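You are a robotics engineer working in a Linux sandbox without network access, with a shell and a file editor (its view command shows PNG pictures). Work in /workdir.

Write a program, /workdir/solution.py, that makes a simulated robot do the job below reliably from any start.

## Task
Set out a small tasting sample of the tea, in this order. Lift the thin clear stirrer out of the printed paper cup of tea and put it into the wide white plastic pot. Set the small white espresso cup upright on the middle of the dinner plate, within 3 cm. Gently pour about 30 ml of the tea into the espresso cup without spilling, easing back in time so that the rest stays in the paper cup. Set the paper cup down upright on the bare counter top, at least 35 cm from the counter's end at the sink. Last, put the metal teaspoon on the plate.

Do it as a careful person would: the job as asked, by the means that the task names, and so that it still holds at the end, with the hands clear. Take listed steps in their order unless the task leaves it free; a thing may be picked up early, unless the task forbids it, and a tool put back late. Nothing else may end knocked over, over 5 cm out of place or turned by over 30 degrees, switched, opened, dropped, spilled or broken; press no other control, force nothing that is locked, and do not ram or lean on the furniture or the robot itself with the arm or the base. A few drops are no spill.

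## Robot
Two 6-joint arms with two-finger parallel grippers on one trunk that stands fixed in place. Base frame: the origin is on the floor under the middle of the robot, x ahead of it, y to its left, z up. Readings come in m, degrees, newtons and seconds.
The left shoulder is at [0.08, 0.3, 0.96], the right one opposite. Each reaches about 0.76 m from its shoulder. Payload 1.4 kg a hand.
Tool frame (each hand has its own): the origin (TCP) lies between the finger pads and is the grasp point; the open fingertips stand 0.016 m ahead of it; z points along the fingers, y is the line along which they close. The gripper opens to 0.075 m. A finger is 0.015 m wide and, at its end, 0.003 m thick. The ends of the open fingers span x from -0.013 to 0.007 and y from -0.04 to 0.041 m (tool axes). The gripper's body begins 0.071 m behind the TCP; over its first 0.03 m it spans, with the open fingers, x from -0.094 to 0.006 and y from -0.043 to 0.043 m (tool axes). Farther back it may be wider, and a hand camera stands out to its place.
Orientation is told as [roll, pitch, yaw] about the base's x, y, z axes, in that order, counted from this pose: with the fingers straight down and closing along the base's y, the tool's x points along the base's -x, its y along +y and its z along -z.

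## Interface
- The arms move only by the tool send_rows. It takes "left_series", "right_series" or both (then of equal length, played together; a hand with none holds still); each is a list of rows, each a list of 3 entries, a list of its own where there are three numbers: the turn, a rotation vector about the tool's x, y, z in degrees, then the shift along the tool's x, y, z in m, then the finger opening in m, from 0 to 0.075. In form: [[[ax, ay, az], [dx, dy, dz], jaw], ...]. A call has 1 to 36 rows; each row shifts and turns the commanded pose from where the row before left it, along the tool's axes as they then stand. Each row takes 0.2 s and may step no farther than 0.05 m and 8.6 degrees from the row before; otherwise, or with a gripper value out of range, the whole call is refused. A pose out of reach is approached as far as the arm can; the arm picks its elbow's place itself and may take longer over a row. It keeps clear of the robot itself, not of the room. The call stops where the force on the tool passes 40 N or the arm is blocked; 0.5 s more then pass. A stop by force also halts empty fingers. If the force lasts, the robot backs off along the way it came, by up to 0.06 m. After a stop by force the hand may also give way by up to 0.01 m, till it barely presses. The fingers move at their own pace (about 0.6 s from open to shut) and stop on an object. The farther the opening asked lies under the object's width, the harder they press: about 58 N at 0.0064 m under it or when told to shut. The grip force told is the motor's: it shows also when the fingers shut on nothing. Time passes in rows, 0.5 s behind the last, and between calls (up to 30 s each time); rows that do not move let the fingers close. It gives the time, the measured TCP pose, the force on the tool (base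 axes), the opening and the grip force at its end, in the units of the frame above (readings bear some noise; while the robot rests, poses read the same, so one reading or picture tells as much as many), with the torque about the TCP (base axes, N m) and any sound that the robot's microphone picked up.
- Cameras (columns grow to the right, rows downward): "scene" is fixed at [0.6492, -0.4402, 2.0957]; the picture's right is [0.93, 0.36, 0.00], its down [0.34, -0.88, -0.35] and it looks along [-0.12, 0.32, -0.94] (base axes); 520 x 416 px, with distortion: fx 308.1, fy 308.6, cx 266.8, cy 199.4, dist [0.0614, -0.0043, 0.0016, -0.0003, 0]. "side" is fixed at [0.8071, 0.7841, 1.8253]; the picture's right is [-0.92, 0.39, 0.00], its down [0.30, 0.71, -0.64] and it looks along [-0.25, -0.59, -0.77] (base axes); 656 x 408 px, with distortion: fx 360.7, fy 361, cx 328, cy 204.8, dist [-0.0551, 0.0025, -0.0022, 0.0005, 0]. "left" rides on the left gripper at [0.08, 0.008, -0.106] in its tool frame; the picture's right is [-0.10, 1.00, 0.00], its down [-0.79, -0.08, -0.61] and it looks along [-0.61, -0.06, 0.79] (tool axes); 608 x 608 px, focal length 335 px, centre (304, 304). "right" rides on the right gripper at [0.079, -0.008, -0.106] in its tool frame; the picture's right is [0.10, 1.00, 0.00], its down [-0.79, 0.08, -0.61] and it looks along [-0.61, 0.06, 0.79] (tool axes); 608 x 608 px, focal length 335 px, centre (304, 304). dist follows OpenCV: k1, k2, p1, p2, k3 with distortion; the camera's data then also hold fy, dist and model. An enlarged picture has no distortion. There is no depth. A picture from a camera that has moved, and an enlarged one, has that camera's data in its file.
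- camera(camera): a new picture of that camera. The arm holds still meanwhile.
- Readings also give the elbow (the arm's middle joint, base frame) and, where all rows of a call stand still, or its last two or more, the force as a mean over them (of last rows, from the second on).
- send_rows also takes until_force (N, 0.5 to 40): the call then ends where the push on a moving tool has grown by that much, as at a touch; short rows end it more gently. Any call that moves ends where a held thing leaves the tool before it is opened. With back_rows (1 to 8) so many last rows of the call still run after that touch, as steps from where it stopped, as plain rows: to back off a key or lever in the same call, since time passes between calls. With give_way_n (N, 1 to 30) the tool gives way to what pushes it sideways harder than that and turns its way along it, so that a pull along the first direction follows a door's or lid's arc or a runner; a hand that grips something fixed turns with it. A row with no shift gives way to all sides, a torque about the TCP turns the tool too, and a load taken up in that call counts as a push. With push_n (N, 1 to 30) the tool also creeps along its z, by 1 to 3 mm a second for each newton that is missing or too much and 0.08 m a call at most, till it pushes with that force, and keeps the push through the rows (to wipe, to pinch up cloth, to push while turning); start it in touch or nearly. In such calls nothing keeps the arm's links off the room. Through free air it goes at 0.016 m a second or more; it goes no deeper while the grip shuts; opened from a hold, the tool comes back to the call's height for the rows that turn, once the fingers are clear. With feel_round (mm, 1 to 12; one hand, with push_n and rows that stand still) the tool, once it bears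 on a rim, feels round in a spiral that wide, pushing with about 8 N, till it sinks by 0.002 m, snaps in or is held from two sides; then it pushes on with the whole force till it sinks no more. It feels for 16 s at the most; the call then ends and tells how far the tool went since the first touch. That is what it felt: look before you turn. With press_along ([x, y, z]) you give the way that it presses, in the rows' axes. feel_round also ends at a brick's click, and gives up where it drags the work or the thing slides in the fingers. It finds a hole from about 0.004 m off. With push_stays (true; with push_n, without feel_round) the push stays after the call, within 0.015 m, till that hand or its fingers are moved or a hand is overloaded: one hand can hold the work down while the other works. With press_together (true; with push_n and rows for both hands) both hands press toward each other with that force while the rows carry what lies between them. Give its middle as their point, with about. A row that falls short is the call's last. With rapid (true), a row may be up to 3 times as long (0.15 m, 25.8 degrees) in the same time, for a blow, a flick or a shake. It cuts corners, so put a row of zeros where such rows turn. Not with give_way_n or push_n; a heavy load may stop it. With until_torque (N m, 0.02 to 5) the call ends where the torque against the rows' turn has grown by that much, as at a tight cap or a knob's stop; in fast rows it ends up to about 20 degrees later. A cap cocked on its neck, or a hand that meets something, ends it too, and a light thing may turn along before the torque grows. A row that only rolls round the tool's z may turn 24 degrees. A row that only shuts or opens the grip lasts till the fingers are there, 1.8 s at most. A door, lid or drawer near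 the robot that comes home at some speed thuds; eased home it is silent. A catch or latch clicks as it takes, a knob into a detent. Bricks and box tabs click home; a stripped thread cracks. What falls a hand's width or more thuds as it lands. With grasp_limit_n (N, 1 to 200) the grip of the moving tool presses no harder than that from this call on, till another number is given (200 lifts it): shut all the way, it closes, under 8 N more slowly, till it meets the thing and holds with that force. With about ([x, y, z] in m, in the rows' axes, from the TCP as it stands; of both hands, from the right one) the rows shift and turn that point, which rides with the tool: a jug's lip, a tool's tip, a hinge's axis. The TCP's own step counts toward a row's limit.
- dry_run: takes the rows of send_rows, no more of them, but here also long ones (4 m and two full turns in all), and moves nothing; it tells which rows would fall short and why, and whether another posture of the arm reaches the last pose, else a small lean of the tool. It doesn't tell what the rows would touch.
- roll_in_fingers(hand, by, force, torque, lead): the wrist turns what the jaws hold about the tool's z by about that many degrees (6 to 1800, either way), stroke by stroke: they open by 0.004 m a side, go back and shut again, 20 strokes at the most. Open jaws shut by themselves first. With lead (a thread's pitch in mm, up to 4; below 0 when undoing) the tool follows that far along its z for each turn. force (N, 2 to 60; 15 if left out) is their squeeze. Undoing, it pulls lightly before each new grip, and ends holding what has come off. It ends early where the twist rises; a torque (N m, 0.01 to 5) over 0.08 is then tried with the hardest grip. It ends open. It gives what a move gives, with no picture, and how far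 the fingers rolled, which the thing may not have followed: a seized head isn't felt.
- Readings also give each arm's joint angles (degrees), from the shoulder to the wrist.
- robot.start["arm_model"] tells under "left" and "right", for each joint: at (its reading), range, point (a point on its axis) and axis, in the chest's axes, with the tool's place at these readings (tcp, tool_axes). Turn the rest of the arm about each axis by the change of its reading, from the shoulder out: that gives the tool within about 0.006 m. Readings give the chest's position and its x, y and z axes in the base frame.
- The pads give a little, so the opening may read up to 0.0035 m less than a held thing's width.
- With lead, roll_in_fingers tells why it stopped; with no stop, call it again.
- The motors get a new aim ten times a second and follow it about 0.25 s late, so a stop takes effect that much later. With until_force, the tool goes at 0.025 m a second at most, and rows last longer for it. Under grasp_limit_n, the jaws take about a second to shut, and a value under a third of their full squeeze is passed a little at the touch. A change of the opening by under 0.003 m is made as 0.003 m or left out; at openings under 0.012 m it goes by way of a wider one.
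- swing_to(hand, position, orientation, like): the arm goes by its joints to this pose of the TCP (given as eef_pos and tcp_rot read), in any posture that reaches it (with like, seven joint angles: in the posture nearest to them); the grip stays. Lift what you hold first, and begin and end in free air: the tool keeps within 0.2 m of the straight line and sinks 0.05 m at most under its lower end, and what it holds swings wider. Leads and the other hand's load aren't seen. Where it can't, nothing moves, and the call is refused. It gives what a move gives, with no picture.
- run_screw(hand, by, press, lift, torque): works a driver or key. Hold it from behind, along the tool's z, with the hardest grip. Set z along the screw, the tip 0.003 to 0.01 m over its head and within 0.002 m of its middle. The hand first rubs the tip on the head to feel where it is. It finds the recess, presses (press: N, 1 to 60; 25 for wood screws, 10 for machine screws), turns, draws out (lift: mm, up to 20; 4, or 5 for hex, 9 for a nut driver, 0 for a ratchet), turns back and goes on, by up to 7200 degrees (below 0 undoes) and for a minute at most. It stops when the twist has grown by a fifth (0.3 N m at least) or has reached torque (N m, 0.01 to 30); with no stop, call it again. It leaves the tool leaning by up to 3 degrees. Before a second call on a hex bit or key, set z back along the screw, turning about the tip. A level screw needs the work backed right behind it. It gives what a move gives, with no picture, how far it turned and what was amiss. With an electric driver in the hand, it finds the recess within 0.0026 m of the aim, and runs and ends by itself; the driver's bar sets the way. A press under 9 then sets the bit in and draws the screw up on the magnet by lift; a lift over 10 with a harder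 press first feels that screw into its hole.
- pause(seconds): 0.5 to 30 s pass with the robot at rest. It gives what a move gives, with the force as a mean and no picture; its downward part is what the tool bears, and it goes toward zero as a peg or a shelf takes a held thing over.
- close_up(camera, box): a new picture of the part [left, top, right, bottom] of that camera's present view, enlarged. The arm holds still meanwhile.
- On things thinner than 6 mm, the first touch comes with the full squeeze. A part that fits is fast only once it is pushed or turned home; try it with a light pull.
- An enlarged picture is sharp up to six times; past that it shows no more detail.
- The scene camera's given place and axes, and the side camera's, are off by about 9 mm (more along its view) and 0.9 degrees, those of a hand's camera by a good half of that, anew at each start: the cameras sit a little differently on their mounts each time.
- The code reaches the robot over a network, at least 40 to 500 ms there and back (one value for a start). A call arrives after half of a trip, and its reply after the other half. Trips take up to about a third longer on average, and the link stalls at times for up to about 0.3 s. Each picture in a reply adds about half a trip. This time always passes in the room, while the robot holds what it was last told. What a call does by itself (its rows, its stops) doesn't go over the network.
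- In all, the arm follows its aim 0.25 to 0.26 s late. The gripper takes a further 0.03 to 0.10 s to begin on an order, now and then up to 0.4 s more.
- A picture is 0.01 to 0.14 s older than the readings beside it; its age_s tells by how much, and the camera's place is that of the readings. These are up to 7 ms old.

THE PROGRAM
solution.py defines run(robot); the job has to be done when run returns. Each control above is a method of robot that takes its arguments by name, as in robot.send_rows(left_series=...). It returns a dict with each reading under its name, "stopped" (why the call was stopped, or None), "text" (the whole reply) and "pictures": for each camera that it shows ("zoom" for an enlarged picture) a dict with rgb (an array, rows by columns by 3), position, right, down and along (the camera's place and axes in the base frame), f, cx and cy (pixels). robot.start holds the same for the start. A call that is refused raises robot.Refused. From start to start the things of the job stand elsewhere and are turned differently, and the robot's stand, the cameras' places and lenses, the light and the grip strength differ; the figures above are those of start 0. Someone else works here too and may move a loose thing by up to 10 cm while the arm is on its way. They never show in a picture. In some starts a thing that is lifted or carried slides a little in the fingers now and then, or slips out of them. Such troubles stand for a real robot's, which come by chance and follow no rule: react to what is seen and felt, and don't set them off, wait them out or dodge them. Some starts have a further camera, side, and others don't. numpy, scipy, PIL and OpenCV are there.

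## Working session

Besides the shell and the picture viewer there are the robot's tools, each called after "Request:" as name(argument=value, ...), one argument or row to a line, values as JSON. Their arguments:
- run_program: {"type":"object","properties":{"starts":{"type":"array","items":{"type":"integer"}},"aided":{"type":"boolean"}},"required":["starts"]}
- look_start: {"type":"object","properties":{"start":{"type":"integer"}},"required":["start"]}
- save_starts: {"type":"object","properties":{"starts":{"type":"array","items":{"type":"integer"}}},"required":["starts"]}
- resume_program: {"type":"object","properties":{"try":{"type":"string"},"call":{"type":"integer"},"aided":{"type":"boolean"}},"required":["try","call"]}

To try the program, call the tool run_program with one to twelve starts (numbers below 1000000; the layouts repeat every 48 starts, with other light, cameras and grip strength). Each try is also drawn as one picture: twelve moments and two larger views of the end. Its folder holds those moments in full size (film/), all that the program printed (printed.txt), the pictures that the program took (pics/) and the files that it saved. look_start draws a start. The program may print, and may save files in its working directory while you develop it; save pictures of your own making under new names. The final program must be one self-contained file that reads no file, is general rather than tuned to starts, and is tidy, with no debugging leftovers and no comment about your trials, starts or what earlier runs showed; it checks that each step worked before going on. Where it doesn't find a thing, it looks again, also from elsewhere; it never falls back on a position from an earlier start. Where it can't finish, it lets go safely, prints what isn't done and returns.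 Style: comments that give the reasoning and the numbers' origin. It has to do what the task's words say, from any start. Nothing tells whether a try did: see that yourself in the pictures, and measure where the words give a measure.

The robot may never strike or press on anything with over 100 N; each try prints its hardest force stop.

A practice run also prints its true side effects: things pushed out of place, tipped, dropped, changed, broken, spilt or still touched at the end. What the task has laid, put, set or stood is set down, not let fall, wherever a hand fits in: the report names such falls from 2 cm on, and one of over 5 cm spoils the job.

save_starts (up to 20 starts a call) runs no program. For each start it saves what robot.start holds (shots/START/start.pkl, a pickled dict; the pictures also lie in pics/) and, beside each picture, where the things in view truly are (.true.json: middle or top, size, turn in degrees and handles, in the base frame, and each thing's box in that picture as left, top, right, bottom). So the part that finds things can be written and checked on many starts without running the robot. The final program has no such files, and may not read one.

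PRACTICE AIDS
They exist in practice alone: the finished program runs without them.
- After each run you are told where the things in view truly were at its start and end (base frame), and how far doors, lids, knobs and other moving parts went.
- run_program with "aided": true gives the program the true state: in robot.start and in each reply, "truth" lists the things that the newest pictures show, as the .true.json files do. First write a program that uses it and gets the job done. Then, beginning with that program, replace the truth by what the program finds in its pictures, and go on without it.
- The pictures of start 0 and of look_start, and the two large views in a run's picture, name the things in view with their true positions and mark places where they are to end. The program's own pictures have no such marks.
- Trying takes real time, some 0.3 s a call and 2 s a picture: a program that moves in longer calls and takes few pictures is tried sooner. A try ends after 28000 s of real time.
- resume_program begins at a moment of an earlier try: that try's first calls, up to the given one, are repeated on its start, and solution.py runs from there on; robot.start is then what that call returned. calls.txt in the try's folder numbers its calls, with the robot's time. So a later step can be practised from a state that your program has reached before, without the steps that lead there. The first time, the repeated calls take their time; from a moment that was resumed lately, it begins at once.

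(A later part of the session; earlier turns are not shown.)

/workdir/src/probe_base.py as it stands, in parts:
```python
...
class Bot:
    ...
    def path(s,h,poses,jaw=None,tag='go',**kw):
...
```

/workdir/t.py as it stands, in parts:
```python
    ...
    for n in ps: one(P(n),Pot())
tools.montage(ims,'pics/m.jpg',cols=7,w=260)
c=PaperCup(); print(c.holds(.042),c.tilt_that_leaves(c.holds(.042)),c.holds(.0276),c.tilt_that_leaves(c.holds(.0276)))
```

```bash
cd /workdir && cat src/f_job.py src/z_debug.py
```

```text
# ---------------------------------------------------------------------------- the job
SAMPLE = 30.0     # millilitres
FAR_DOUBT = 0.018   # how far an arm's error changes on a long way; on a short one it is a few millimetres
RISE = 0.04       # things travel this high: over the plate's 24 mm border, and no higher


class Job(Cell):
    """The steps. Each has a test on the map; the first step whose test fails is the next to be
    done, and the map is renewed after every attempt. So a slip or a moved thing just leads to
    another attempt from the state that is then seen."""

    def __init__(self, robot):
        super().__init__(robot)
        self.tea = None       # millilitres in the paper cup
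        self.sample = 0.0     # and in the espresso cup
        self.has_poured = False
        self.steps = [
            ("put the stirrer into the pot", lambda: self.stirrer.vessel is self.pot, self.move_stirrer),
            ("set the espresso cup on the plate", lambda: self.on_plate(self.espresso, 0.02), self.move_espresso),
            ("pour the sample", lambda: self.sample > SAMPLE - 4, self.pour),
            ("set the paper cup down", self.cup_is_away, self.move_cup),
            ("put the teaspoon on the plate", lambda: self.on_plate(self.spoon, 0.09), self.move_spoon)]

    def on_plate(self, thing, within):
        return (thing.seen and self.plate.seen and not self.holder(thing)
                and np.linalg.norm((thing.place - self.plate.place)[:2]) < within)

    def cup_is_away(self):
        return (self.cup.seen and not self.holder(self.cup) and not self.on_plate(self.cup, 0.14)
                and self.cup.place[1] - self.cup.radius > self.end + 0.35)

    def undone(self):
        return [(name, action) for name, done, action in self.steps if not done()]

    def work(self):
        self.first_survey()
        attempts = {}
        while self.undone():
            name, action = self.undone()[0]
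            attempts[name] = attempts.get(name, 0) + 1
            if attempts[name] > 5:
                raise Trouble(f"five attempts to {name} have failed")
            self.stage = name  # DEBUG
            try:
                action()
            except Trouble as trouble:
                print(f"While trying to {name}: {trouble}.")
                self.recover()
            self.survey()

    # -- keeping the map

    def stand_clear(self):
        for arm in self.arms:
            if arm.load is None:
                self.rest(arm)

    def first_survey(self):
        self.stand_clear()
        self.locate([self.plate])
        self.need(self.plate)
        self.front, self.end = counter_edges(self.overhead.chart(), self.plate)
        self.survey()
        self.calibrate(self.arms[0])

    def survey(self):
        """Clears the scene camera's view and looks at everything; with a load in hand, only at where it is to go."""
        loaded = next((arm for arm in self.arms if arm.load is not None), None)
        self.stand_clear()
        if loaded is not None:
            goals = {self.stirrer: [self.pot], self.espresso: [self.plate]}.get(loaded.load, [self.plate, self.espresso])
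            self.step_aside(loaded, goals[0], 0.03)
            self.locate(goals, thorough=False)
            if not all(goal.seen for goal in goals):
                self.park_load()
                return self.survey()
        else:
            self.locate([self.plate, self.pot, self.cup, self.espresso, self.spoon])
            chart = self.overhead.chart()
            room = bare_room(chart, self.front, self.end)
            self.bare = np.dstack([chart.ground[..., :2], room])[::8, ::8].reshape(-1, 3)
            self.find_stirrer()
            self.tea = self.contents(self.cup) or self.tea
        if self.has_poured and not self.holder(self.espresso):
            self.sample = self.contents(self.espresso) or self.sample
        self.note("map", None, None, None, None, None, None)  # DEBUG

    @staticmethod
    def contents(vessel):
        """Millilitres of tea in the vessel's last close-up, or None."""
        level = tea_level(vessel.view, vessel) if vessel.seen else None
        return level and vessel.holds(level)

    def find_stirrer(self):
        self.stirrer.pose, self.stirrer.vessel, best = None, None, 6.0
        for vessel in [v for v in (self.cup, self.pot) if v.seen]:
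            pose, match = leaning_stirrer(vessel.view, vessel)
            self.note("stirrer", None, vessel.view, (carry(pose, self.stirrer.hull), None), vessel, match, pose)  # DEBUG
            if match > best:
                self.stirrer.pose, self.stirrer.vessel, best = pose, vessel, match
        self.stirrer.seen = self.stirrer.pose is not None

    @staticmethod
    def need(*things):
        for thing in things:
            if not thing.seen:
                raise Trouble(f"the {thing.name} is nowhere to be seen")

    def aim(self, arm, thing, *neighbours, doubt=0.008):
        """Looks through the hand: at the grip, at the thing that the hand is to meet, and at what stands next to it."""
        view = arm.picture()
        if isinstance(arm.load, Vessel):
            arm.check_grip(view)
        if thing is not None and not arm.sight(view, thing, self.landmarks(), doubt):
            raise Trouble(f"the {thing.name} is no longer where it was")
        for other in neighbours:
            if arm.misses(view, other, self.landmarks()):
                raise Trouble(f"the {other.name} is no longer where it was")

    # -- taking and setting down

    def take(self, thing, arm, grasp, grip, rise):
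        """Looks from above, from close by and from the grasp itself, for the thing may be moved meanwhile."""
        if arm is None:
            raise Trouble(f"neither arm can reach the {thing.name} and take it on")
        landmark = thing.vessel if thing is self.stirrer else thing
        self.calibrate(arm)
        arm.jaw, ready = thing.opening, backed(grasp, *thing.approach)
        self.travel(arm, self.vantage(arm, ready, 0.04, 0.03 if thing is self.stirrer else 0.06))
        self.aim(arm, landmark, doubt=FAR_DOUBT)
        arm.slide(ready)
        arm.exit = thing.approach
        if thing is self.spoon:   # from so close its reflections may drown its edges; the first look then has to do
            arm.sight(arm.picture(), thing, self.landmarks(), 0.005)
            arm.settle(ready, 0.004, 2)
            arm.touch_down(grasp)
        else:
            self.aim(arm, landmark)
            arm.settle(ready, 0.005, 1)
            arm.slide(grasp, 0.06)
            self.aim(arm, landmark)
            arm.settle(grasp, 0.0025, 2)
        arm.set_jaw(thing.shut, grasp_limit_n=thing.squeeze)
        # The thing stays as it stood, but for being centred between the pads.
        arm.load, arm.grip = thing, np.linalg.inv(arm.pose) @ grasp @ grip
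        arm.grip[1, 3] = grip[1, 3]
        if not arm.holding():
            raise Trouble(f"the fingers have missed the {thing.name}")
        arm.slide(shifted(arm.pose, rise * UP), 0.06)
        arm.exit = None
        if isinstance(thing, Vessel):
            self.aim(arm, None)

    def put(self, arm, poses, costs, rise, landmark=None, *neighbours):
        """Sets the load down at the best of the poses, feeling for the surface, and lets go."""
        thing = arm.load

        def best_tool():
            cost = self.placing(thing, poses, costs, rise)(arm, arm.grip[None])[:, 0]
            if not np.isfinite(cost).any():
                raise Trouble(f"the {thing.name} cannot be set down as it is held")
            return poses[cost.argmin()] @ np.linalg.inv(arm.grip)

        if landmark is not None:
            self.travel(arm, self.vantage(arm, best_tool(), 0.12 if thing is self.stirrer else 0.07, rise + 0.01))
            self.aim(arm, landmark, *neighbours, doubt=FAR_DOUBT)
        self.travel(arm, shifted(best_tool(), rise * UP))
        if thing is not self.stirrer:   # from over the pot, the camera looks past it
            self.aim(arm, landmark, *neighbours)
        tool = best_tool()
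        arm.settle(shifted(tool, rise * UP), 0.005, 2)
        if thing is self.stirrer:   # too light to be felt
            arm.slide(tool, 0.06)
            arm.settle(tool, 0.003, 2)
        else:
            arm.touch_down(tool)
        held = arm.pose @ arm.grip
        thing.pose = held if thing is self.stirrer else rigid(about(2, bearing(held[:3, 0])), held[:3, 3])
        arm.exit = thing.approach
        self.release(arm)

    def release(self, arm):
        if arm.load is not None:
            opening, arm.load, arm.grip = arm.load.parting, None, None
            arm.set_jaw(opening)
        if arm.exit:
            way, arm.exit = arm.exit, None
            arm.slide(backed(arm.pose, *way), 0.06)

    def recover(self):
        """After trouble, a hand keeps a load that it still feels; an empty one opens and backs out."""
        for arm in self.arms:
            if arm.load is None or not arm.holding():
                self.release(arm)
            else:
                arm.exit = None
                arm.slide(shifted(arm.pose, 0.03 * UP), 0.05)

    def park_load(self, keep=None):
        """Sets down on bare counter whatever a hand holds, other than `keep`."""
        for arm in [arm for arm in self.arms if arm.load not in (None, keep)]:
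            if arm.load is self.stirrer:
                self.put(arm, *self.stirrer_poses(), self.pot.height + 0.012)
            elif arm.load is self.cup:
                self.put(arm, *self.cup_poses(arm), RISE)
            else:
                spots, crowded = self.bare_spots(0.06)
                k, angle = combinations(np.arange(0, len(spots), 3), np.arange(0, 360, 20))
                self.put(arm, rigid(about(2, angle), spots[k.astype(int)]), crowded[k.astype(int)], RISE)

    def move(self, thing, poses, costs, *landmarks):
        """Takes a thing from the counter to one of the poses. Where no one grasp suits both ends,
        it is set down halfway, to be taken anew in the next attempt."""
        self.need(thing, *landmarks)
        self.park_load(keep=thing)
        weigh, arm = self.placing(thing, poses, costs, RISE), self.holder(thing)
        if arm is None:
            cost, *plan = self.best_grasp(thing, weigh, RISE)
            if cost > 2.5:
                halfway = self.stopovers(thing, weigh, RISE)
                if len(halfway[0]):
                    detour, *first_leg = self.best_grasp(thing, self.placing(thing, *halfway, RISE), RISE)
                    if detour < cost + 0.5:
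                        plan, (poses, costs), landmarks = first_leg, halfway, ()
            self.note("plan", plan[0], None, None, thing, cost, plan[1])  # DEBUG
            self.take(thing, *plan, RISE)
        elif not np.isfinite(weigh(arm, arm.grip[None])).any():
            self.park_load()
            return
        self.put(self.holder(thing), poses, costs, RISE, *landmarks)

    # -- the five steps

    def stirrer_poses(self):
        """Its foot 4 mm over the pot's floor and off to one side, slanting, so that it has little way to the rim."""
        lean, slant, spin = combinations(np.arange(0, 360, 15), [25, 35, 45], np.arange(-120, 121, 15))
        foot = self.pot.place + (self.pot.floor + 0.004) * UP - 0.018 * heading(lean)
        return rigid(about(2, lean) @ about(1, slant) @ about(2, spin), foot), (45 - slant) / 80

    def move_stirrer(self):
        self.need(self.pot, self.stirrer)
        self.park_load(keep=self.stirrer)
        poses, over_pot = self.stirrer_poses(), self.pot.height + 0.012
        if not self.holder(self.stirrer):
            over_cup = self.cup.height + 0.012
            cost, *plan = self.best_grasp(self.stirrer, self.placing(self.stirrer, *poses, over_pot), over_cup)
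            self.note("plan", plan[0], None, None, self.stirrer, cost, plan[1])  # DEBUG
            self.take(self.stirrer, *plan, over_cup)
        self.put(self.holder(self.stirrer), *poses, over_pot, self.pot)

    def move_espresso(self):
        """To the plate's middle, or at full stretch up to 12 mm short of it."""
        angle, short = combinations(np.arange(0, 360, 6), [0, 0.006, 0.012])
        toward_robot = unit(self.plate.place * [-1, 0, 0])
        places = self.plate.place + self.plate.floor * UP + short[:, None] * toward_robot
        self.move(self.espresso, rigid(about(2, angle), places), 40 * short, self.plate)

    def pouring(self, tilt, toward, lip):
        """The paper cup's pose when tilted that way, over the point of its rim that lies `lip` degrees from its x.

        From 45 degrees on the lip is 4 mm short of the espresso cup's axis, and just so high that
        the wall passes 9 mm over the near rim. Upright, the cup waits beside it at travelling height.
        """
        cup, tilt = self.cup, np.asarray(tilt, float)
        taper = np.degrees(np.arctan2(*(cup.profile[1] - cup.profile[0])))
        low = self.espresso.height + 0.009 + (self.espresso.radius - 0.004) / np.tan(np.radians(np.maximum(tilt, 45) + taper))
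        waiting = np.clip(1 - tilt / 45, 0, 1)
        height, short = low + waiting * (RISE + cup.height - self.plate.floor - low), 0.004 + 0.05 * waiting
        axes = about(2, toward) @ about(1, tilt) @ about(2, -lip)
        spout = self.espresso.place + height[..., None] * UP - short[..., None] * heading(toward)
        return rigid(axes, spout - (axes @ (cup.radius * heading(lip) + cup.height * UP)[..., None])[..., 0])

    def pour(self):
        """Tilts to the angle at which the cup holds the wanted amount less, waits, and eases back.
        The survey then reads the level in the espresso cup; a short sample is topped up."""
        cup = self.cup
        self.need(self.plate, self.espresso, cup)
        self.park_load(keep=cup)
        tea = self.tea or cup.holds(0.75 * cup.height)   # unseen, take it for well filled and go by top-ups
        onset, final = cup.tilt_that_leaves(tea), cup.tilt_that_leaves(max(tea - SAMPLE + self.sample, 5))
        # The stream misses the lower finger by 20 mm at 65 degrees from straight ahead; nearer
        # the front needs steeper fingers, which reach less far.
        toward, lip = combinations(np.arange(0, 360, 7.5), np.outer([1, -1], [55, 60, 65, 70, 75, 80]).ravel())
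        poses = self.pouring(np.array([0, onset / 2, onset - 7, final + 2]), toward[:, None], lip[:, None])

        def weigh(arm, grips):
            tools = poses[:, None] @ np.linalg.inv(grips)[:, None]
            return self.strain(arm, tools, cup.shut, cup, grips[:, None], cup) + ((np.abs(lip[:, None]) - 55) / 28) ** 2

        if not self.holder(cup):
            cost, *plan = self.best_grasp(cup, weigh, RISE)
            self.note("plan", plan[0], None, None, cup, cost, plan[1])  # DEBUG
            self.take(cup, *plan, RISE)
        arm = self.holder(cup)
        cost = weigh(arm, arm.grip[None])[:, 0]
        if not np.isfinite(cost).any():
            self.park_load()
            raise Trouble("the paper cup cannot be tilted as it is held")
        way = toward[cost.argmin()], lip[cost.argmin()]

        def tools(*tilts):
            return self.pouring(tilts, *way) @ np.linalg.inv(arm.grip)

        def tilt_now():
            return tilt_of(arm.pose @ arm.grip)

        def tip(to, spin):
            arm.go(np.concatenate([arm.pose[None], tools(*np.linspace(tilt_now(), to, 6)[1:])]), 0.08, spin, spin < 5)

        self.note("pour", arm, None, None, cup, (tea, onset, final, *way, cost.min()), None)  # DEBUG
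        self.travel(arm, tools(0)[0])
        self.aim(arm, self.plate, self.espresso, doubt=FAR_DOUBT)
        try:
            before, self.has_poured = self.sample, True
            tip(onset - 7, 14)
            self.aim(arm, self.plate, self.espresso)
            arm.settle(tools(onset - 7)[0], 0.003, 2)
            # Each degree is worth 4 ml and cannot be taken back, so the last ones follow a fresh look.
            for to in (onset + 1, final - 1.5, final, final):
                if to - tilt_now() > 0.35:
                    tip(to, 2.5)
                    self.aim(arm, self.plate)
                    self.tea = min(tea, cup.holds(cup.height, tilt_now()))
                    self.sample = before + tea - self.tea   # until the level is seen
                    self.note("tilt", arm, None, None, cup, (to, tilt_now(), self.tea), None)  # DEBUG
            self.call("pause", seconds=2.0)   # the last drops
        finally:
            if arm.holding():
                tip(min(tilt_now(), onset - 10), 10)
                tip(0, 18)

    def cup_poses(self, arm):
        """On bare counter with its whole rim 40 cm from the end, out of the way of the spoon's trip."""
        spots, crowded = self.bare_spots(0.045)
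        far = spots[:, 1] - self.cup.radius > self.end + 0.39
        spots, costs = spots[far], crowded[far] + np.linalg.norm(spots[far] - arm.pose[:3, 3], axis=1)
        lane = self.plate.place - np.arange(0.1, 0.35, 0.05)[:, None] * heading(arm.azimuth_of(self.plate.place))
        lane = np.vstack([lane] + [self.spoon.place] * self.spoon.seen)
        costs += 8 * np.maximum(0.16 - np.linalg.norm(spots[:, None] - lane, axis=-1).min(1), 0)
        k, aside = combinations(np.arange(len(spots)), [-25, 0, 25])
        k = k.astype(int)
        return rigid(about(2, arm.azimuth_of(spots[k]) + aside), spots[k]), costs[k]

    def move_cup(self):
        self.need(self.cup)
        self.park_load(keep=self.cup)
        if not self.holder(self.cup):
            def weigh(arm, grips):
                return self.placing(self.cup, *self.cup_poses(arm), RISE)(arm, grips)

            self.take(self.cup, *self.best_grasp(self.cup, weigh, RISE)[1:], RISE)
        self.park_load()

    def move_spoon(self):
        """Beside the espresso cup, wholly inside the plate's edge, with its ends on the slope of the border."""
        angle, beside, along = combinations(np.arange(0, 360, 7.5), [-0.07, -0.062, -0.055, 0.055, 0.062, 0.07],
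                                            [-0.028, -0.014, 0, 0.014, 0.028])
        poses = rigid(about(2, angle), self.plate.place + beside[:, None] * heading(angle + 90) + along[:, None] * heading(angle))
        hulls = carry(poses, self.spoon.hull)
        poses = shifted(poses, (self.plate.surface(hulls) - hulls[..., 2]).max(1)[:, None] * UP)
        out = np.linalg.norm((hulls - self.plate.place)[..., :2], axis=-1).max(1)
        posts = np.array(self.espresso.posts())
        gap = (np.linalg.norm(hulls[:, :, None, :2] - posts[:, :2], axis=-1) - posts[:, 2]).min((1, 2))
        fits = (gap > 0.008) & (out < self.plate.radius - 0.005)
        costs = np.exp(-gap / 0.008) + 15 * (out - 0.09)
        self.move(self.spoon, poses[fits], costs[fits], self.plate, self.espresso)


def run(robot):
    job = Job(robot)
    try:
        job.work()
    except (Trouble, robot.Refused) as trouble:
        print(f"Giving up: {trouble}.")
        for wind_up in (job.recover, job.park_load, job.stand_clear):
            try:
                wind_up()
            except (Trouble, robot.Refused) as trouble:
                print(f"While letting go: {trouble}.")
    for name, _ in job.undone():
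        print(f"Not done: {name}.")
    if not job.undone():
        print(f"All done; the sample reads {job.sample:.0f} ml.")


import pickle, time, traceback
_call = Cell.call
LOG = []
T0 = time.time()
def call(s, name, **kw):
    r = _call(s, name, **kw)
    tag = getattr(s, 'stage', 'start')
    LOG.append((name, {k: v for k, v in kw.items() if 'series' not in k}, {k: v for k, v in r.items() if k != 'text'} if name != 'send_rows' else {'text': r['text']}, {k: v for k, v in s.readings.items() if k not in ('pictures', 'text')}, tag))
    if name == 'send_rows':
        h = 'right' if 'right_series' in kw else 'left'; a = s.arms[h == 'left']
        out('%d t=%.1f' % (len(LOG) - 1, r['time_s']), h[0], len(kw[h + '_series']), a.pose[:3, 3].round(4), r[h + '_tcp_rot'], 'F', r[h + '_contact_force'], 'w', r[h + '_gripper_width'], r[h + '_gripper_force'],
            *[l for l in r['text'].split('\n') if l and not l.startswith(('left_', 'right_', 'chest', 'time')) and 'joints allow' not in l], r['stopped'] or '')
    return r
LINES = []
def out(*a): LINES.append(' '.join(map(str, a)))
def both(*a): out(*a); _print(*a)
_print = print
print = both
def note(s, kind, arm, view, outline, thing, share, T):
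    n = len(LOG) - 1
    if view is not None and outline is not None:
        im = view.rgb[:, :, ::-1].astype(np.uint8).copy(); im[view.clear < .5] //= 2
        for u in view.project(outline[0]): cv2.circle(im, (int(u[0] * 16), int(u[1] * 16)), 12, (0, 255, 0), -1, cv2.LINE_AA, 4)
        cv2.imwrite('dbg_%03d_%s_%s.jpg' % (n, kind, thing.name.split()[0]), im)
    if kind == 'sight':
        r = arm.reading(); out('  %d sight' % n, thing.name, round(share, 2), 'offset', ((T[:3, 3] - r[:3, 3]) * 1000).round(1), 'twist', np.degrees(rotvec_of(r[:3, :3].T @ T[:3, :3])).round(1))
    elif kind == 'grip': out('  %d grip' % n, thing.name, round(share, 2), (T[:3, 3] * 1000).round(1), np.degrees(rotvec_of(T[:3, :3])).round(1))
    elif kind in ('examine', 'peak'):
        out('  %d' % n, kind, thing.name, round(float(share), 2), T[:3, 3].round(4), bearing(T[:3, 0]).round())
        if kind == 'peak' and thing.name == 'teaspoon': cv2.imwrite('chart_%03d.png' % n, view.rgb[:, :, ::-1].astype(np.uint8))
    elif kind == 'stirrer': out('  %d stirrer in' % n, thing.name, round(float(share), 2), 'lean', bearing(T[:3, 2]).round(), tilt_of(T).round())
    elif kind == 'plan':
        if T is not None: out('  plan', thing.name, arm.side, round(share, 2), 'az', bearing(T[:3, 2]).round(), 'pitch', (tilt_of(T) - 90).round())
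    elif kind == 'map': out('  map tea', s.tea and round(s.tea, 1), 'sample', round(s.sample, 1), 'handle', s.espresso.pose is not None and bearing(s.espresso.pose[:3, 0]).round(), 'front/end %.3f %.3f' % (s.front, s.end), 'real %.0f' % (time.time() - T0))
    else: out('  ' + kind, np.round(share, 2))
Cell.call, Cell.note = call, note
_run = run
def run(robot):
    try: _run(robot)
    except Exception: both(traceback.format_exc())
    finally:
        open('trace.txt', 'w').write('\n'.join(LINES) + '\n')
        for e in LOG:
            for p in e[2].get('pictures', {}).values(): p['rgb'] = cv2.imencode('.png', p['rgb'])[1]
        pickle.dump(LOG, open('log.pkl', 'wb'))
```

```bash
cd /workdir && sed -n 262,312p src/c_arm.py; cat build.py ed.py lg.py; ls runs; ls runs/009_start7 | head -100
```

```text
                          [0.006] * 3 + [0.008] * 3, (4, 3, 2, 2))
        if found.mean() < 0.7:
            raise Trouble(f"the {self.side} camera does not show its fingers")
        return np.linalg.inv(rigid(turn(x[3:]), x[:3]))

    def sight(self, view, thing, others, doubt, twist_doubt=1.2):
        """Finds how the tool truly lies by laying the map's things on a picture of its camera.

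        `thing` decides where the hand is, within `doubt` of the present belief; the others help
        with its tilt. Returns whether the thing was there; if not, nothing is changed.
        """
        view, tcp = self.past_fingers(view), self.pose[:3, 3]
        things = [thing] + [t for t in others if t is not thing]
        outlines = [self.in_sight(view, t, things) for t in things]
        if len(outlines[0][0]) < 25:
            return False
        owner = np.concatenate([np.full(len(o[0]), k) for k, o in enumerate(outlines)])
        points, along = join(outlines)

        def error(x):   # a shift, and a turn about the TCP
            return shifted(rigid(turn(x[3:6]), x[:3]) @ rigid(place=-tcp), tcp)

        def outline_at(x):   # each of the others may stand a little off its place in the map
            own = np.pad(x[6:].reshape(-1, 2), ((1, 0), (0, 1)))
            return placed((points + own[owner], along), error(x))

        # The map's heights are exact, so up and down only the arm's own few millimetres are in doubt.
        spread = [doubt, doubt, 0.005] + [np.radians(twist_doubt)] * 3 + [0.002] * (2 * len(things) - 2)
        shifts = box_of_shifts(view, doubt, doubt / 12, doubt, doubt / 3)
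        match = edge_match(view, outlines[0], shifts, 1.5) - 0.03 * (shifts ** 2).sum(1) / doubt ** 2
        x = fit(view, lambda x: placed(outlines[0], error(x)), np.r_[shifts[match.argmax()], 0, 0, 0],
                spread[:6], (8, 6, 4))[0]
        # A round thing leaves the turn about its axis open: try which one suits the others.
        x, field = np.pad(x, (0, len(spread) - 6)), edge_field(view, 2.0)
        spin = np.r_[np.cross(UP, tcp - thing.place), UP, np.zeros(len(spread) - 6)] * np.radians(twist_doubt)
        x = x + spin * max(np.linspace(-2.5, 2.5, 21),
                           key=lambda k: agreement(view, field, outline_at(x + k * spin)).sum() - 2 * k * k)
        x, found, seen = fit(view, outline_at, x, spread, (6, 4, 3, 2, 2))
        share = found[owner == 0].sum() / max(seen[owner == 0].sum(), 20)
        true = np.linalg.inv(error(x)) @ self.pose
        self.cell.note("sight", self, view, outline_at(x), thing, share, true)  # DEBUG
        if share < 0.4 or np.linalg.norm(true[:3, 3] - tcp) > 2 * doubt:
            return False
        reading = self.reading()
        self.offset, self.twist = true[:3, 3] - reading[:3, 3], reading[:3, :3].T @ true[:3, :3]
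        return True

    def misses(self, view, thing, others):
        """Whether a picture plainly shows that the thing is not where the map has it."""
        view = self.past_fingers(view)
        outline = self.in_sight(view, thing, others)
import glob,sys
final=len(sys.argv)>1 and sys.argv[1]=='final'
s=''.join(open(f).read() for f in sorted(glob.glob('src/[a-g]_*.py')))
if final: s=''.join(l for l in s.splitlines(True) if '# DEBUG' not in l)
else: s+=open('src/z_debug.py').read()
open('solution.py','w').write(s); print(len(s.splitlines()),'lines')
def sub(f,old,new,count=1):
    f='src/'+f; s=open(f).read(); assert s.count(old)>=1,(f,old[:60]); assert count==0 or s.count(old)==count,(f,old[:60],s.count(old)); open(f,'w').write(s.replace(old,new))
def between(f,a,b,new):
    f='src/'+f; s=open(f).read(); i=s.index(a); j=s.index(b,i) if b else len(s); open(f,'w').write(s[:i]+new+s[j:])
"""access to the logs of dev runs"""
import pickle, cv2, numpy as np, glob
def log(run):
    L=pickle.load(open(f'runs/{run}/log.pkl','rb')); return L
def pic(L,n):
    p=dict(next(iter(L[n][2]['pictures'].values()))); p['rgb']=cv2.imdecode(p['rgb'],1); return p
002_start1
005_start1
006_start1
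006_start49
007_start1
007_start49
008_start1
008_start3
008_start4
008_start9
009_start0
009_start1
009_start12
009_start20
009_start23
009_start41
009_start7
009_start9
calls.txt
chart_018.png
chart_165.png
chart_166.png
chart_167.png
dbg_006_examine_dinner.jpg
dbg_008_examine_dinner.jpg
dbg_010_examine_plastic.jpg
dbg_012_examine_paper.jpg
dbg_014_examine_espresso.jpg
dbg_019_examine_teaspoon.jpg
dbg_020_stirrer_paper.jpg
dbg_020_stirrer_plastic.jpg
dbg_022_sight_dinner.jpg
dbg_024_sight_paper.jpg
dbg_026_sight_paper.jpg
dbg_029_sight_paper.jpg
dbg_034_sight_plastic.jpg
dbg_043_examine_dinner.jpg
dbg_044_examine_plastic.jpg
dbg_045_examine_paper.jpg
dbg_046_examine_espresso.jpg
dbg_047_examine_teaspoon.jpg
dbg_048_stirrer_paper.jpg
dbg_048_stirrer_plastic.jpg
dbg_050_sight_espresso.jpg
dbg_052_sight_espresso.jpg
dbg_056_examine_dinner.jpg
dbg_057_examine_plastic.jpg
dbg_058_examine_paper.jpg
dbg_059_examine_espresso.jpg
dbg_060_examine_teaspoon.jpg
dbg_062_examine_espresso.jpg
dbg_063_stirrer_paper.jpg
dbg_063_stirrer_plastic.jpg
dbg_065_sight_espresso.jpg
dbg_067_sight_espresso.jpg
dbg_069_sight_espresso.jpg
dbg_073_grip_espresso.jpg
dbg_075_grip_espresso.jpg
dbg_075_sight_dinner.jpg
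dbg_077_grip_espresso.jpg
dbg_077_sight_dinner.jpg
dbg_085_examine_dinner.jpg
dbg_086_examine_plastic.jpg
dbg_087_examine_paper.jpg
dbg_088_examine_espresso.jpg
dbg_089_examine_teaspoon.jpg
dbg_090_stirrer_paper.jpg
dbg_090_stirrer_plastic.jpg
dbg_092_sight_paper.jpg
dbg_094_sight_paper.jpg
dbg_096_sight_paper.jpg
dbg_100_grip_paper.jpg
dbg_102_grip_paper.jpg
dbg_102_sight_dinner.jpg
dbg_104_grip_paper.jpg
dbg_104_sight_dinner.jpg
dbg_107_grip_paper.jpg
dbg_107_sight_dinner.jpg
dbg_109_grip_paper.jpg
dbg_109_sight_dinner.jpg
dbg_111_grip_paper.jpg
dbg_111_sight_dinner.jpg
dbg_116_examine_dinner.jpg
dbg_117_examine_espresso.jpg
dbg_119_grip_paper.jpg
dbg_129_examine_dinner.jpg
dbg_130_examine_plastic.jpg
dbg_131_examine_paper.jpg
dbg_132_examine_espresso.jpg
dbg_133_examine_teaspoon.jpg
dbg_134_stirrer_paper.jpg
dbg_134_stirrer_plastic.jpg
dbg_136_sight_teaspoon.jpg
dbg_138_sight_teaspoon.jpg
dbg_145_sight_dinner.jpg
dbg_147_sight_dinner.jpg
dbg_157_examine_dinner.jpg
dbg_158_examine_plastic.jpg
dbg_159_examine_paper.jpg
dbg_160_examine_espresso.jpg
dbg_161_examine_teaspoon.jpg
dbg_166_examine_teaspoon.jpg
dbg_167_examine_teaspoon.jpg
dbg_168_examine_teaspoon.jpg
dbg_169_stirrer_paper.jpg
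dbg_169_stirrer_plastic.jpg
dbg_171_sight_teaspoon.jpg
dbg_174_examine_dinner.jpg
dbg_175_examine_plastic.jpg
dbg_176_examine_paper.jpg
dbg_177_examine_espresso.jpg
dbg_178_examine_teaspoon.jpg
dbg_179_stirrer_paper.jpg
dbg_179_stirrer_plastic.jpg
dbg_181_sight_teaspoon.jpg
dbg_184_examine_dinner.jpg
dbg_185_examine_plastic.jpg
dbg_186_examine_paper.jpg
```

```bash
cd /workdir && cut -c1-200 runs/009_start7/trace.txt | grep -v "^[0-9]* t=" | tail -120
```

```text
  59 examine espresso cup 0.08 [ 0.4534 -0.2479  0.85  ] -168.0
  60 examine teaspoon 0.56 [ 0.3802 -0.4468  0.85  ] 7.0
  61 peak espresso cup 0.88 [ 0.4918 -0.2935  0.85  ] 0.0
  62 examine espresso cup 0.92 [ 0.4886 -0.2939  0.85  ] 0.0
  63 stirrer in paper cup -2.58 lean 95.0 17.0
  63 stirrer in plastic pot 54.12 lean 48.0 53.0
  map tea 72.3 sample 0.0 handle -166.0 front/end 0.325 -0.617 real 243
  plan espresso cup right 0.08 az 8.0 pitch 43.0
  65 sight espresso cup 0.88 offset [ 13.4 -16.4  -7.9] twist [-0.4  3.1 -1.7]
  67 sight espresso cup 0.82 offset [ 14.1 -16.9  -8.7] twist [-0.6  2.7 -1.8]
  69 sight espresso cup 0.73 offset [ 14.4 -17.3  -8.5] twist [-0.6  2.5 -2. ]
  73 grip espresso cup 0.86 [-0.9 -0.1  0.9] [-0.  -0.5  0. ]
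  75 grip espresso cup 0.84 [ 0.2 -0.2  0.1] [ 0.1 -0.4 -0.1]
  75 sight dinner plate 0.95 offset [ 13.5 -20.9  -8.8] twist [-0.5  3.2 -2.1]
  77 grip espresso cup 0.82 [ 0.1  0.1 -0.1] [-0.1  0.1  0.1]
  77 sight dinner plate 0.94 offset [ 13.8 -20.8  -9.5] twist [-0.4  3.5 -2.2]
  85 examine dinner plate 1.0 [ 0.6489 -0.1737  0.85  ] 0.0
  86 examine plastic pot 0.59 [ 0.651  -0.5807  0.85  ] 0.0
  87 examine paper cup 0.81 [ 0.5623 -0.4155  0.85  ] 0.0
  88 examine espresso cup 0.84 [ 0.6465 -0.1741  0.855 ] -156.0
  89 examine teaspoon 0.58 [ 0.3801 -0.4468  0.85  ] 7.0
  90 stirrer in paper cup -2.58 lean 95.0 17.0
  90 stirrer in plastic pot 54.12 lean 48.0 53.0
  map tea 72.3 sample 0.0 handle -156.0 front/end 0.325 -0.617 real 353
  plan paper cup right 0.61 az -8.0 pitch 30.0
  92 sight paper cup 0.82 offset [ 16.2 -15.6  -9.7] twist [-0.4  3.3 -1.9]
  94 sight paper cup 0.81 offset [ 16.6 -15.   -9.3] twist [-0.3  3.6 -1.9]
  96 sight paper cup 0.78 offset [ 14.7 -16.1 -10.8] twist [-0.4  3.4 -2.1]
  100 grip paper cup 0.65 [-0.6  0.3  0. ] [-0.4  0.3  0.5]
  pour [72.28 57.   65.09 82.5  55.    0.51]
  102 grip paper cup 0.67 [ 0.4 -0.2 -0.8] [-0.1  0.2  0. ]
  102 sight dinner plate 0.94 offset [ 16.2 -18.2 -10.9] twist [-0.9  2.7 -1.1]
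  104 grip paper cup 0.7 [ 1.4 -0.4  0.3] [ 0.1  0.7 -0.2]
  104 sight dinner plate 0.91 offset [ 12.4 -18.3  -9.3] twist [-1.3  3.  -1.3]
  107 grip paper cup 0.69 [ 0.1 -0.4  0.1] [ 0.  -0.2  0. ]
  107 sight dinner plate 0.9 offset [ 12.1 -18.5  -9.1] twist [-1.3  3.2 -1.5]
  tilt [58.   57.93 68.85]
  109 grip paper cup 0.68 [-0.1  0.5  0.2] [ 0.  -0.1 -0.1]
  109 sight dinner plate 0.86 offset [ 11.8 -18.2  -8.1] twist [-1.3  3.3 -1.7]
  tilt [63.59 63.86 46.68]
  111 grip paper cup 0.69 [-0.1 -0.3  0.1] [ 0.  -0.1 -0. ]
  111 sight dinner plate 0.9 offset [ 11.8 -17.8  -7.8] twist [-1.3  3.5 -1.8]
  tilt [65.09 64.93 42.85]
  116 examine dinner plate 0.99 [ 0.6489 -0.1737  0.85  ] 0.0
  117 examine espresso cup 0.81 [ 0.6465 -0.1741  0.855 ] -156.0
  map tea 42.8 sample 33.0 handle -156.0 front/end 0.325 -0.617 real 650
  119 grip paper cup 0.76 [ 1.7 -0.3 -1.7] [-0.  -0.2  0.1]
  129 examine dinner plate 1.0 [ 0.6489 -0.1737  0.85  ] 0.0
  130 examine plastic pot 0.59 [ 0.651  -0.5807  0.85  ] 0.0
  131 examine paper cup 0.84 [ 0.5108 -0.023   0.85  ] 32.0
  132 examine espresso cup 0.79 [ 0.6465 -0.1741  0.855 ] -156.0
  133 examine teaspoon 0.59 [ 0.3802 -0.4468  0.85  ] 7.0
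  134 stirrer in paper cup -6.07 lean -58.0 15.0
  134 stirrer in plastic pot 54.11 lean 48.0 53.0
  map tea 59.7 sample 34.5 handle -156.0 front/end 0.325 -0.617 real 719
  plan teaspoon right 0.56 az 7.0 pitch 52.0
  136 sight teaspoon 0.67 offset [15.  -8.5 -1. ] twist [-0.9  2.8 -1.5]
  138 sight teaspoon 0.72 offset [ 14.2 -12.   -2.9] twist [-1.4  3.5 -1.1]
  145 sight dinner plate 0.98 offset [ 14.  -20.9  -7.7] twist [-0.   3.4 -1.9]
  147 sight dinner plate 0.9 offset [ 14.5 -22.   -8.7] twist [ 0.2  3.3 -2. ]
  157 examine dinner plate 1.0 [ 0.6489 -0.1737  0.85  ] 0.0
  158 examine plastic pot 0.59 [ 0.651  -0.5807  0.85  ] 0.0
  159 examine paper cup 0.84 [ 0.5108 -0.0229  0.85  ] 32.0
  160 examine espresso cup 0.8 [ 0.6465 -0.1741  0.855 ] -156.0
  161 examine teaspoon 0.39 [ 0.6244 -0.1117  0.855 ] 24.0
  165 peak teaspoon 0.63 [ 0.6212 -0.1112  0.85  ] 24.0
  166 examine teaspoon 0.4 [ 0.6243 -0.1123  0.855 ] 24.0
  166 peak teaspoon 0.46 [ 0.3161 -0.5432  0.85  ] -84.0
  167 examine teaspoon 0.41 [ 0.3132 -0.5411  0.85  ] -88.0
  167 peak teaspoon 0.45 [ 0.3019 -0.2097  0.85  ] 90.0
  168 examine teaspoon 0.52 [ 0.3039 -0.2069  0.85  ] 88.0
  169 stirrer in paper cup -6.03 lean -56.0 15.0
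  169 stirrer in plastic pot 54.08 lean 48.0 53.0
  map tea 58.9 sample 34.5 handle -156.0 front/end 0.325 -0.617 real 838
  plan teaspoon right 0.92 az 73.0 pitch 52.0
  171 sight teaspoon 0.33 offset [ 12.  -34.6  -7.8] twist [-1.3  4.  -3. ]
While trying to put the teaspoon on the plate: the teaspoon is no longer where it was.
  174 examine dinner plate 1.0 [ 0.6489 -0.1737  0.85  ] 0.0
  175 examine plastic pot 0.57 [ 0.651  -0.5807  0.85  ] 0.0
  176 examine paper cup 0.84 [ 0.5107 -0.0229  0.85  ] 32.0
  177 examine espresso cup 0.8 [ 0.6465 -0.1741  0.855 ] -156.0
  178 examine teaspoon 0.55 [ 0.3038 -0.2069  0.85  ] 88.0
  179 stirrer in paper cup -6.11 lean -58.0 15.0
  179 stirrer in plastic pot 54.14 lean 48.0 53.0
  map tea 59.7 sample 34.1 handle -156.0 front/end 0.325 -0.617 real 872
  plan teaspoon right 0.92 az 73.0 pitch 52.0
  181 sight teaspoon 0.28 offset [ 13.9 -31.8 -10.3] twist [-0.6  4.  -2.3]
While trying to put the teaspoon on the plate: the teaspoon is no longer where it was.
  184 examine dinner plate 1.0 [ 0.6489 -0.1737  0.85  ] 0.0
  185 examine plastic pot 0.58 [ 0.651  -0.5807  0.85  ] 0.0
  186 examine paper cup 0.84 [ 0.5108 -0.0229  0.85  ] 32.0
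  187 examine espresso cup 0.8 [ 0.6465 -0.1741  0.855 ] -156.0
  188 examine teaspoon 0.54 [ 0.3038 -0.2071  0.85  ] 88.0
  189 stirrer in paper cup -6.04 lean -58.0 15.0
  189 stirrer in plastic pot 54.01 lean 48.0 53.0
  map tea 59.7 sample 34.5 handle -156.0 front/end 0.325 -0.617 real 906
  plan teaspoon right 0.92 az 73.0 pitch 52.0
  191 sight teaspoon 0.24 offset [ 14.  -21.1 -11.4] twist [-0.5  4.2 -2.8]
While trying to put the teaspoon on the plate: the teaspoon is no longer where it was.
  194 examine dinner plate 1.0 [ 0.6489 -0.1737  0.85  ] 0.0
  195 examine plastic pot 0.55 [ 0.651  -0.5807  0.85  ] 0.0
  196 examine paper cup 0.84 [ 0.5107 -0.0229  0.85  ] 32.0
  197 examine espresso cup 0.8 [ 0.6465 -0.1741  0.855 ] -156.0
  198 examine teaspoon 0.53 [ 0.3038 -0.2074  0.85  ] 88.0
  199 stirrer in paper cup -6.1 lean -56.0 15.0
  199 stirrer in plastic pot 53.96 lean 48.0 53.0
  map tea 59.3 sample 34.5 handle -156.0 front/end 0.325 -0.617 real 941
  plan teaspoon right 0.92 az 73.0 pitch 52.0
  201 sight teaspoon 0.31 offset [ 10.1 -23.7  -6.1] twist [-0.6  3.7 -3. ]
While trying to put the teaspoon on the plate: the teaspoon is no longer where it was.
  204 examine dinner plate 1.0 [ 0.6489 -0.1737  0.85  ] 0.0
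  205 examine plastic pot 0.57 [ 0.651  -0.5807  0.85  ] 0.0
  206 examine paper cup 0.84 [ 0.5107 -0.0229  0.85  ] 32.0
  207 examine espresso cup 0.8 [ 0.6465 -0.1741  0.855 ] -156.0
  208 examine teaspoon 0.54 [ 0.3038 -0.2086  0.85  ] 88.0
  209 stirrer in paper cup -6.07 lean -60.0 15.0
  209 stirrer in plastic pot 54.19 lean 48.0 53.0
  map tea 59.7 sample 34.5 handle -156.0 front/end 0.325 -0.617 real 972
Giving up: five attempts to put the teaspoon on the plate have failed.
Not done: put the teaspoon on the plate.
```

```bash
cd /workdir && cat tools.py | head -60; cat > m.py <<'E'
import sys,cv2,numpy as np,os
# montage: m.py cols width files...
cols=int(sys.argv[1]); w=int(sys.argv[2]); ims=[]
if os.path.exists('pics/m.jpg'): os.remove('pics/m.jpg')
for f in sys.argv[3:]:
    im=cv2.imread(f); h=int(im.shape[0]*w/im.shape[1]); im=cv2.resize(im,(w,h),interpolation=cv2.INTER_AREA)
    cv2.putText(im,f.split('runs/')[-1][-40:],(3,12),0,.4,(0,0,255),1); ims.append(im)
H=max(i.shape[0] for i in ims); ims=[np.pad(i,((0,H-i.shape[0]),(0,0),(0,0))) for i in ims]
while len(ims)%cols: ims.append(ims[0]*0)
cv2.imwrite('pics/m.jpg',np.vstack([np.hstack(ims[k:k+cols]) for k in range(0,len(ims),cols)]))
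E
R=runs/009_start7; python m.py 3 480 $R/dbg_161_ex* $R/dbg_168_ex* $R/dbg_089_ex* $R/dbg_131_ex* $R/dbg_132_ex* $R/dbg_130_ex*
```

```text
import pickle, json, glob, os, numpy as np, cv2
def starts(): return sorted(int(p.split('/')[1]) for p in glob.glob('shots/*/start.pkl'))
def load(s): return pickle.load(open(f'shots/{s}/start.pkl','rb'))
def truth(s):
    T={}
    for f in glob.glob(f'shots/{s}/pics/*.true.json'):
        for t in json.load(open(f))['things']: T.setdefault(t['name'],t)
    if 'deli pot' in T: T['plastic pot']=T['deli pot']
    if 'drink stirrer' in T: T['stirrer']=T['drink stirrer']
    return T
def montage(ims,out,cols=3,w=None,labels=None):
    ims=[cv2.imread(i) if isinstance(i,str) else i for i in ims]
    ims=[cv2.cvtColor(i,cv2.COLOR_GRAY2BGR) if i.ndim==2 else i for i in ims]
    if w: ims=[cv2.resize(i,(w,int(i.shape[0]*w/i.shape[1])),interpolation=cv2.INTER_AREA if i.shape[1]>w else cv2.INTER_CUBIC) for i in ims]
    H=max(i.shape[0] for i in ims);W=max(i.shape[1] for i in ims)
    rows=(len(ims)+cols-1)//cols; M=np.zeros((rows*H,cols*W,3),np.uint8)
    for k,i in enumerate(ims):
        i=np.ascontiguousarray(i).copy()
        if labels: cv2.putText(i,str(labels[k]),(3,16),0,.55,(0,255,0),2)
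        M[k//cols*H:k//cols*H+i.shape[0],k%cols*W:k%cols*W+i.shape[1]]=i
    cv2.imwrite(out,M)
from scipy.spatial.transform import Rotation as Rot
R0=np.diag([-1.,1,-1])
def pose(r,h): return np.array(r[h+'_eef_pos']), Rot.from_euler('xyz',r[h+'_tcp_rot'],degrees=True).as_matrix()@R0
def project(p,X):
    X=np.atleast_2d(X)-p['position']; x=X@p['right']; y=X@p['down']; z=X@p['along']; x=x/z;y=y/z
    if 'dist' in p:
        k1,k2,p1,p2,k3=p['dist']; r2=x*x+y*y; k=1+k1*r2+k2*r2**2+k3*r2**3
        x,y=x*k+2*p1*x*y+p2*(r2+2*x*x), y*k+p1*(r2+2*y*y)+2*p2*x*y
    return np.c_[p['f']*x+p['cx'],p.get('fy',p['f'])*y+p['cy']]
def circ(c,r,z,n=72):
    a=np.linspace(0,2*np.pi,n,endpoint=False); return np.c_[c[0]+r*np.cos(a),c[1]+r*np.sin(a),np.full(n,z)]
def dots(im,uv,col=(0,255,0),r=1):
    for u in uv:
        if np.all(np.abs(u)<5000): cv2.circle(im,(int(round(u[0]*16)),int(round(u[1]*16))),int(r*16),col,-1,cv2.LINE_AA,4)
```

View /workdir/pics/m.jpg

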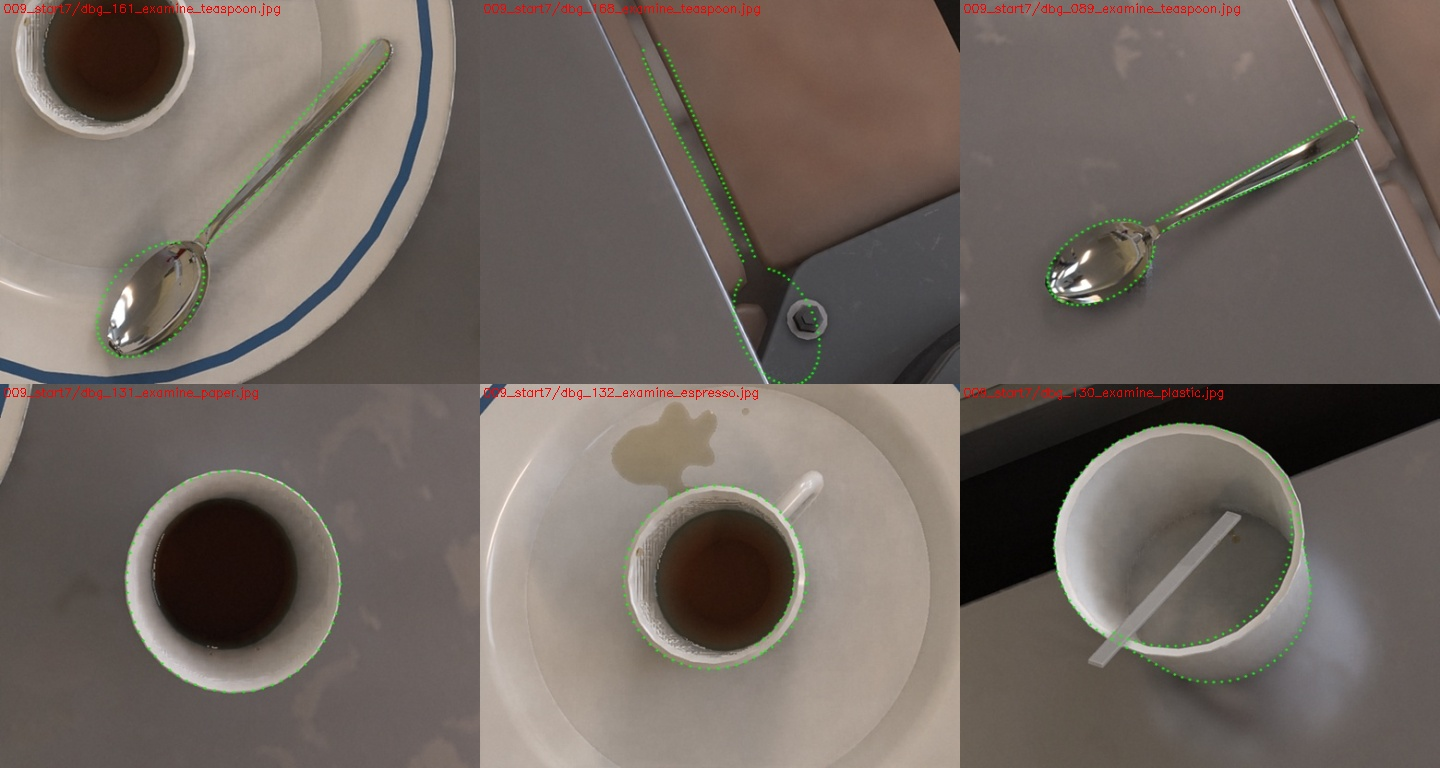

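```bash
cd /workdir && F=""; for s in 1 0 9 12 20 23 41 7; do F="$F $(ls runs/009_start$s/dbg_*_examine_espresso.jpg | tail -1)"; done; python m.py 4 420 $F; ls runs/009_start7 | grep -v dbg; cat runs/009_start7/printed.txt; tail -30 runs/009_start7/calls.txt | cut -c1-200
```

```text
calls.txt
chart_018.png
chart_165.png
chart_166.png
chart_167.png
film
film.png
log.pkl
pics
printed.txt
solution.py
trace.txt
While trying to set the espresso cup on the plate: the espresso cup is no longer where it was.
While trying to put the teaspoon on the plate: the teaspoon is no longer where it was.
While trying to put the teaspoon on the plate: the teaspoon is no longer where it was.
While trying to put the teaspoon on the plate: the teaspoon is no longer where it was.
While trying to put the teaspoon on the plate: the teaspoon is no longer where it was.
Giving up: five attempts to put the teaspoon on the plate have failed.
Not done: put the teaspoon on the plate.
181 263.7 s send_rows
182 263.8 s camera
183 265.5 s send_rows
184 270.3 s send_rows
185 270.4 s close_up
186 270.6 s close_up
187 270.8 s close_up
188 271.0 s close_up
189 271.2 s close_up
190 271.6 s camera
191 278.6 s send_rows
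192 278.7 s camera
193 280.4 s send_rows
194 285.2 s send_rows
195 285.3 s close_up
196 285.7 s close_up
197 285.9 s close_up
198 286.1 s close_up
199 286.4 s close_up
200 286.9 s camera
201 293.7 s send_rows
202 293.8 s camera
203 295.5 s send_rows
204 300.3 s send_rows
205 300.4 s close_up
206 300.6 s close_up
207 300.9 s close_up
208 301.1 s close_up
209 301.3 s close_up
210 301.8 s camera
```

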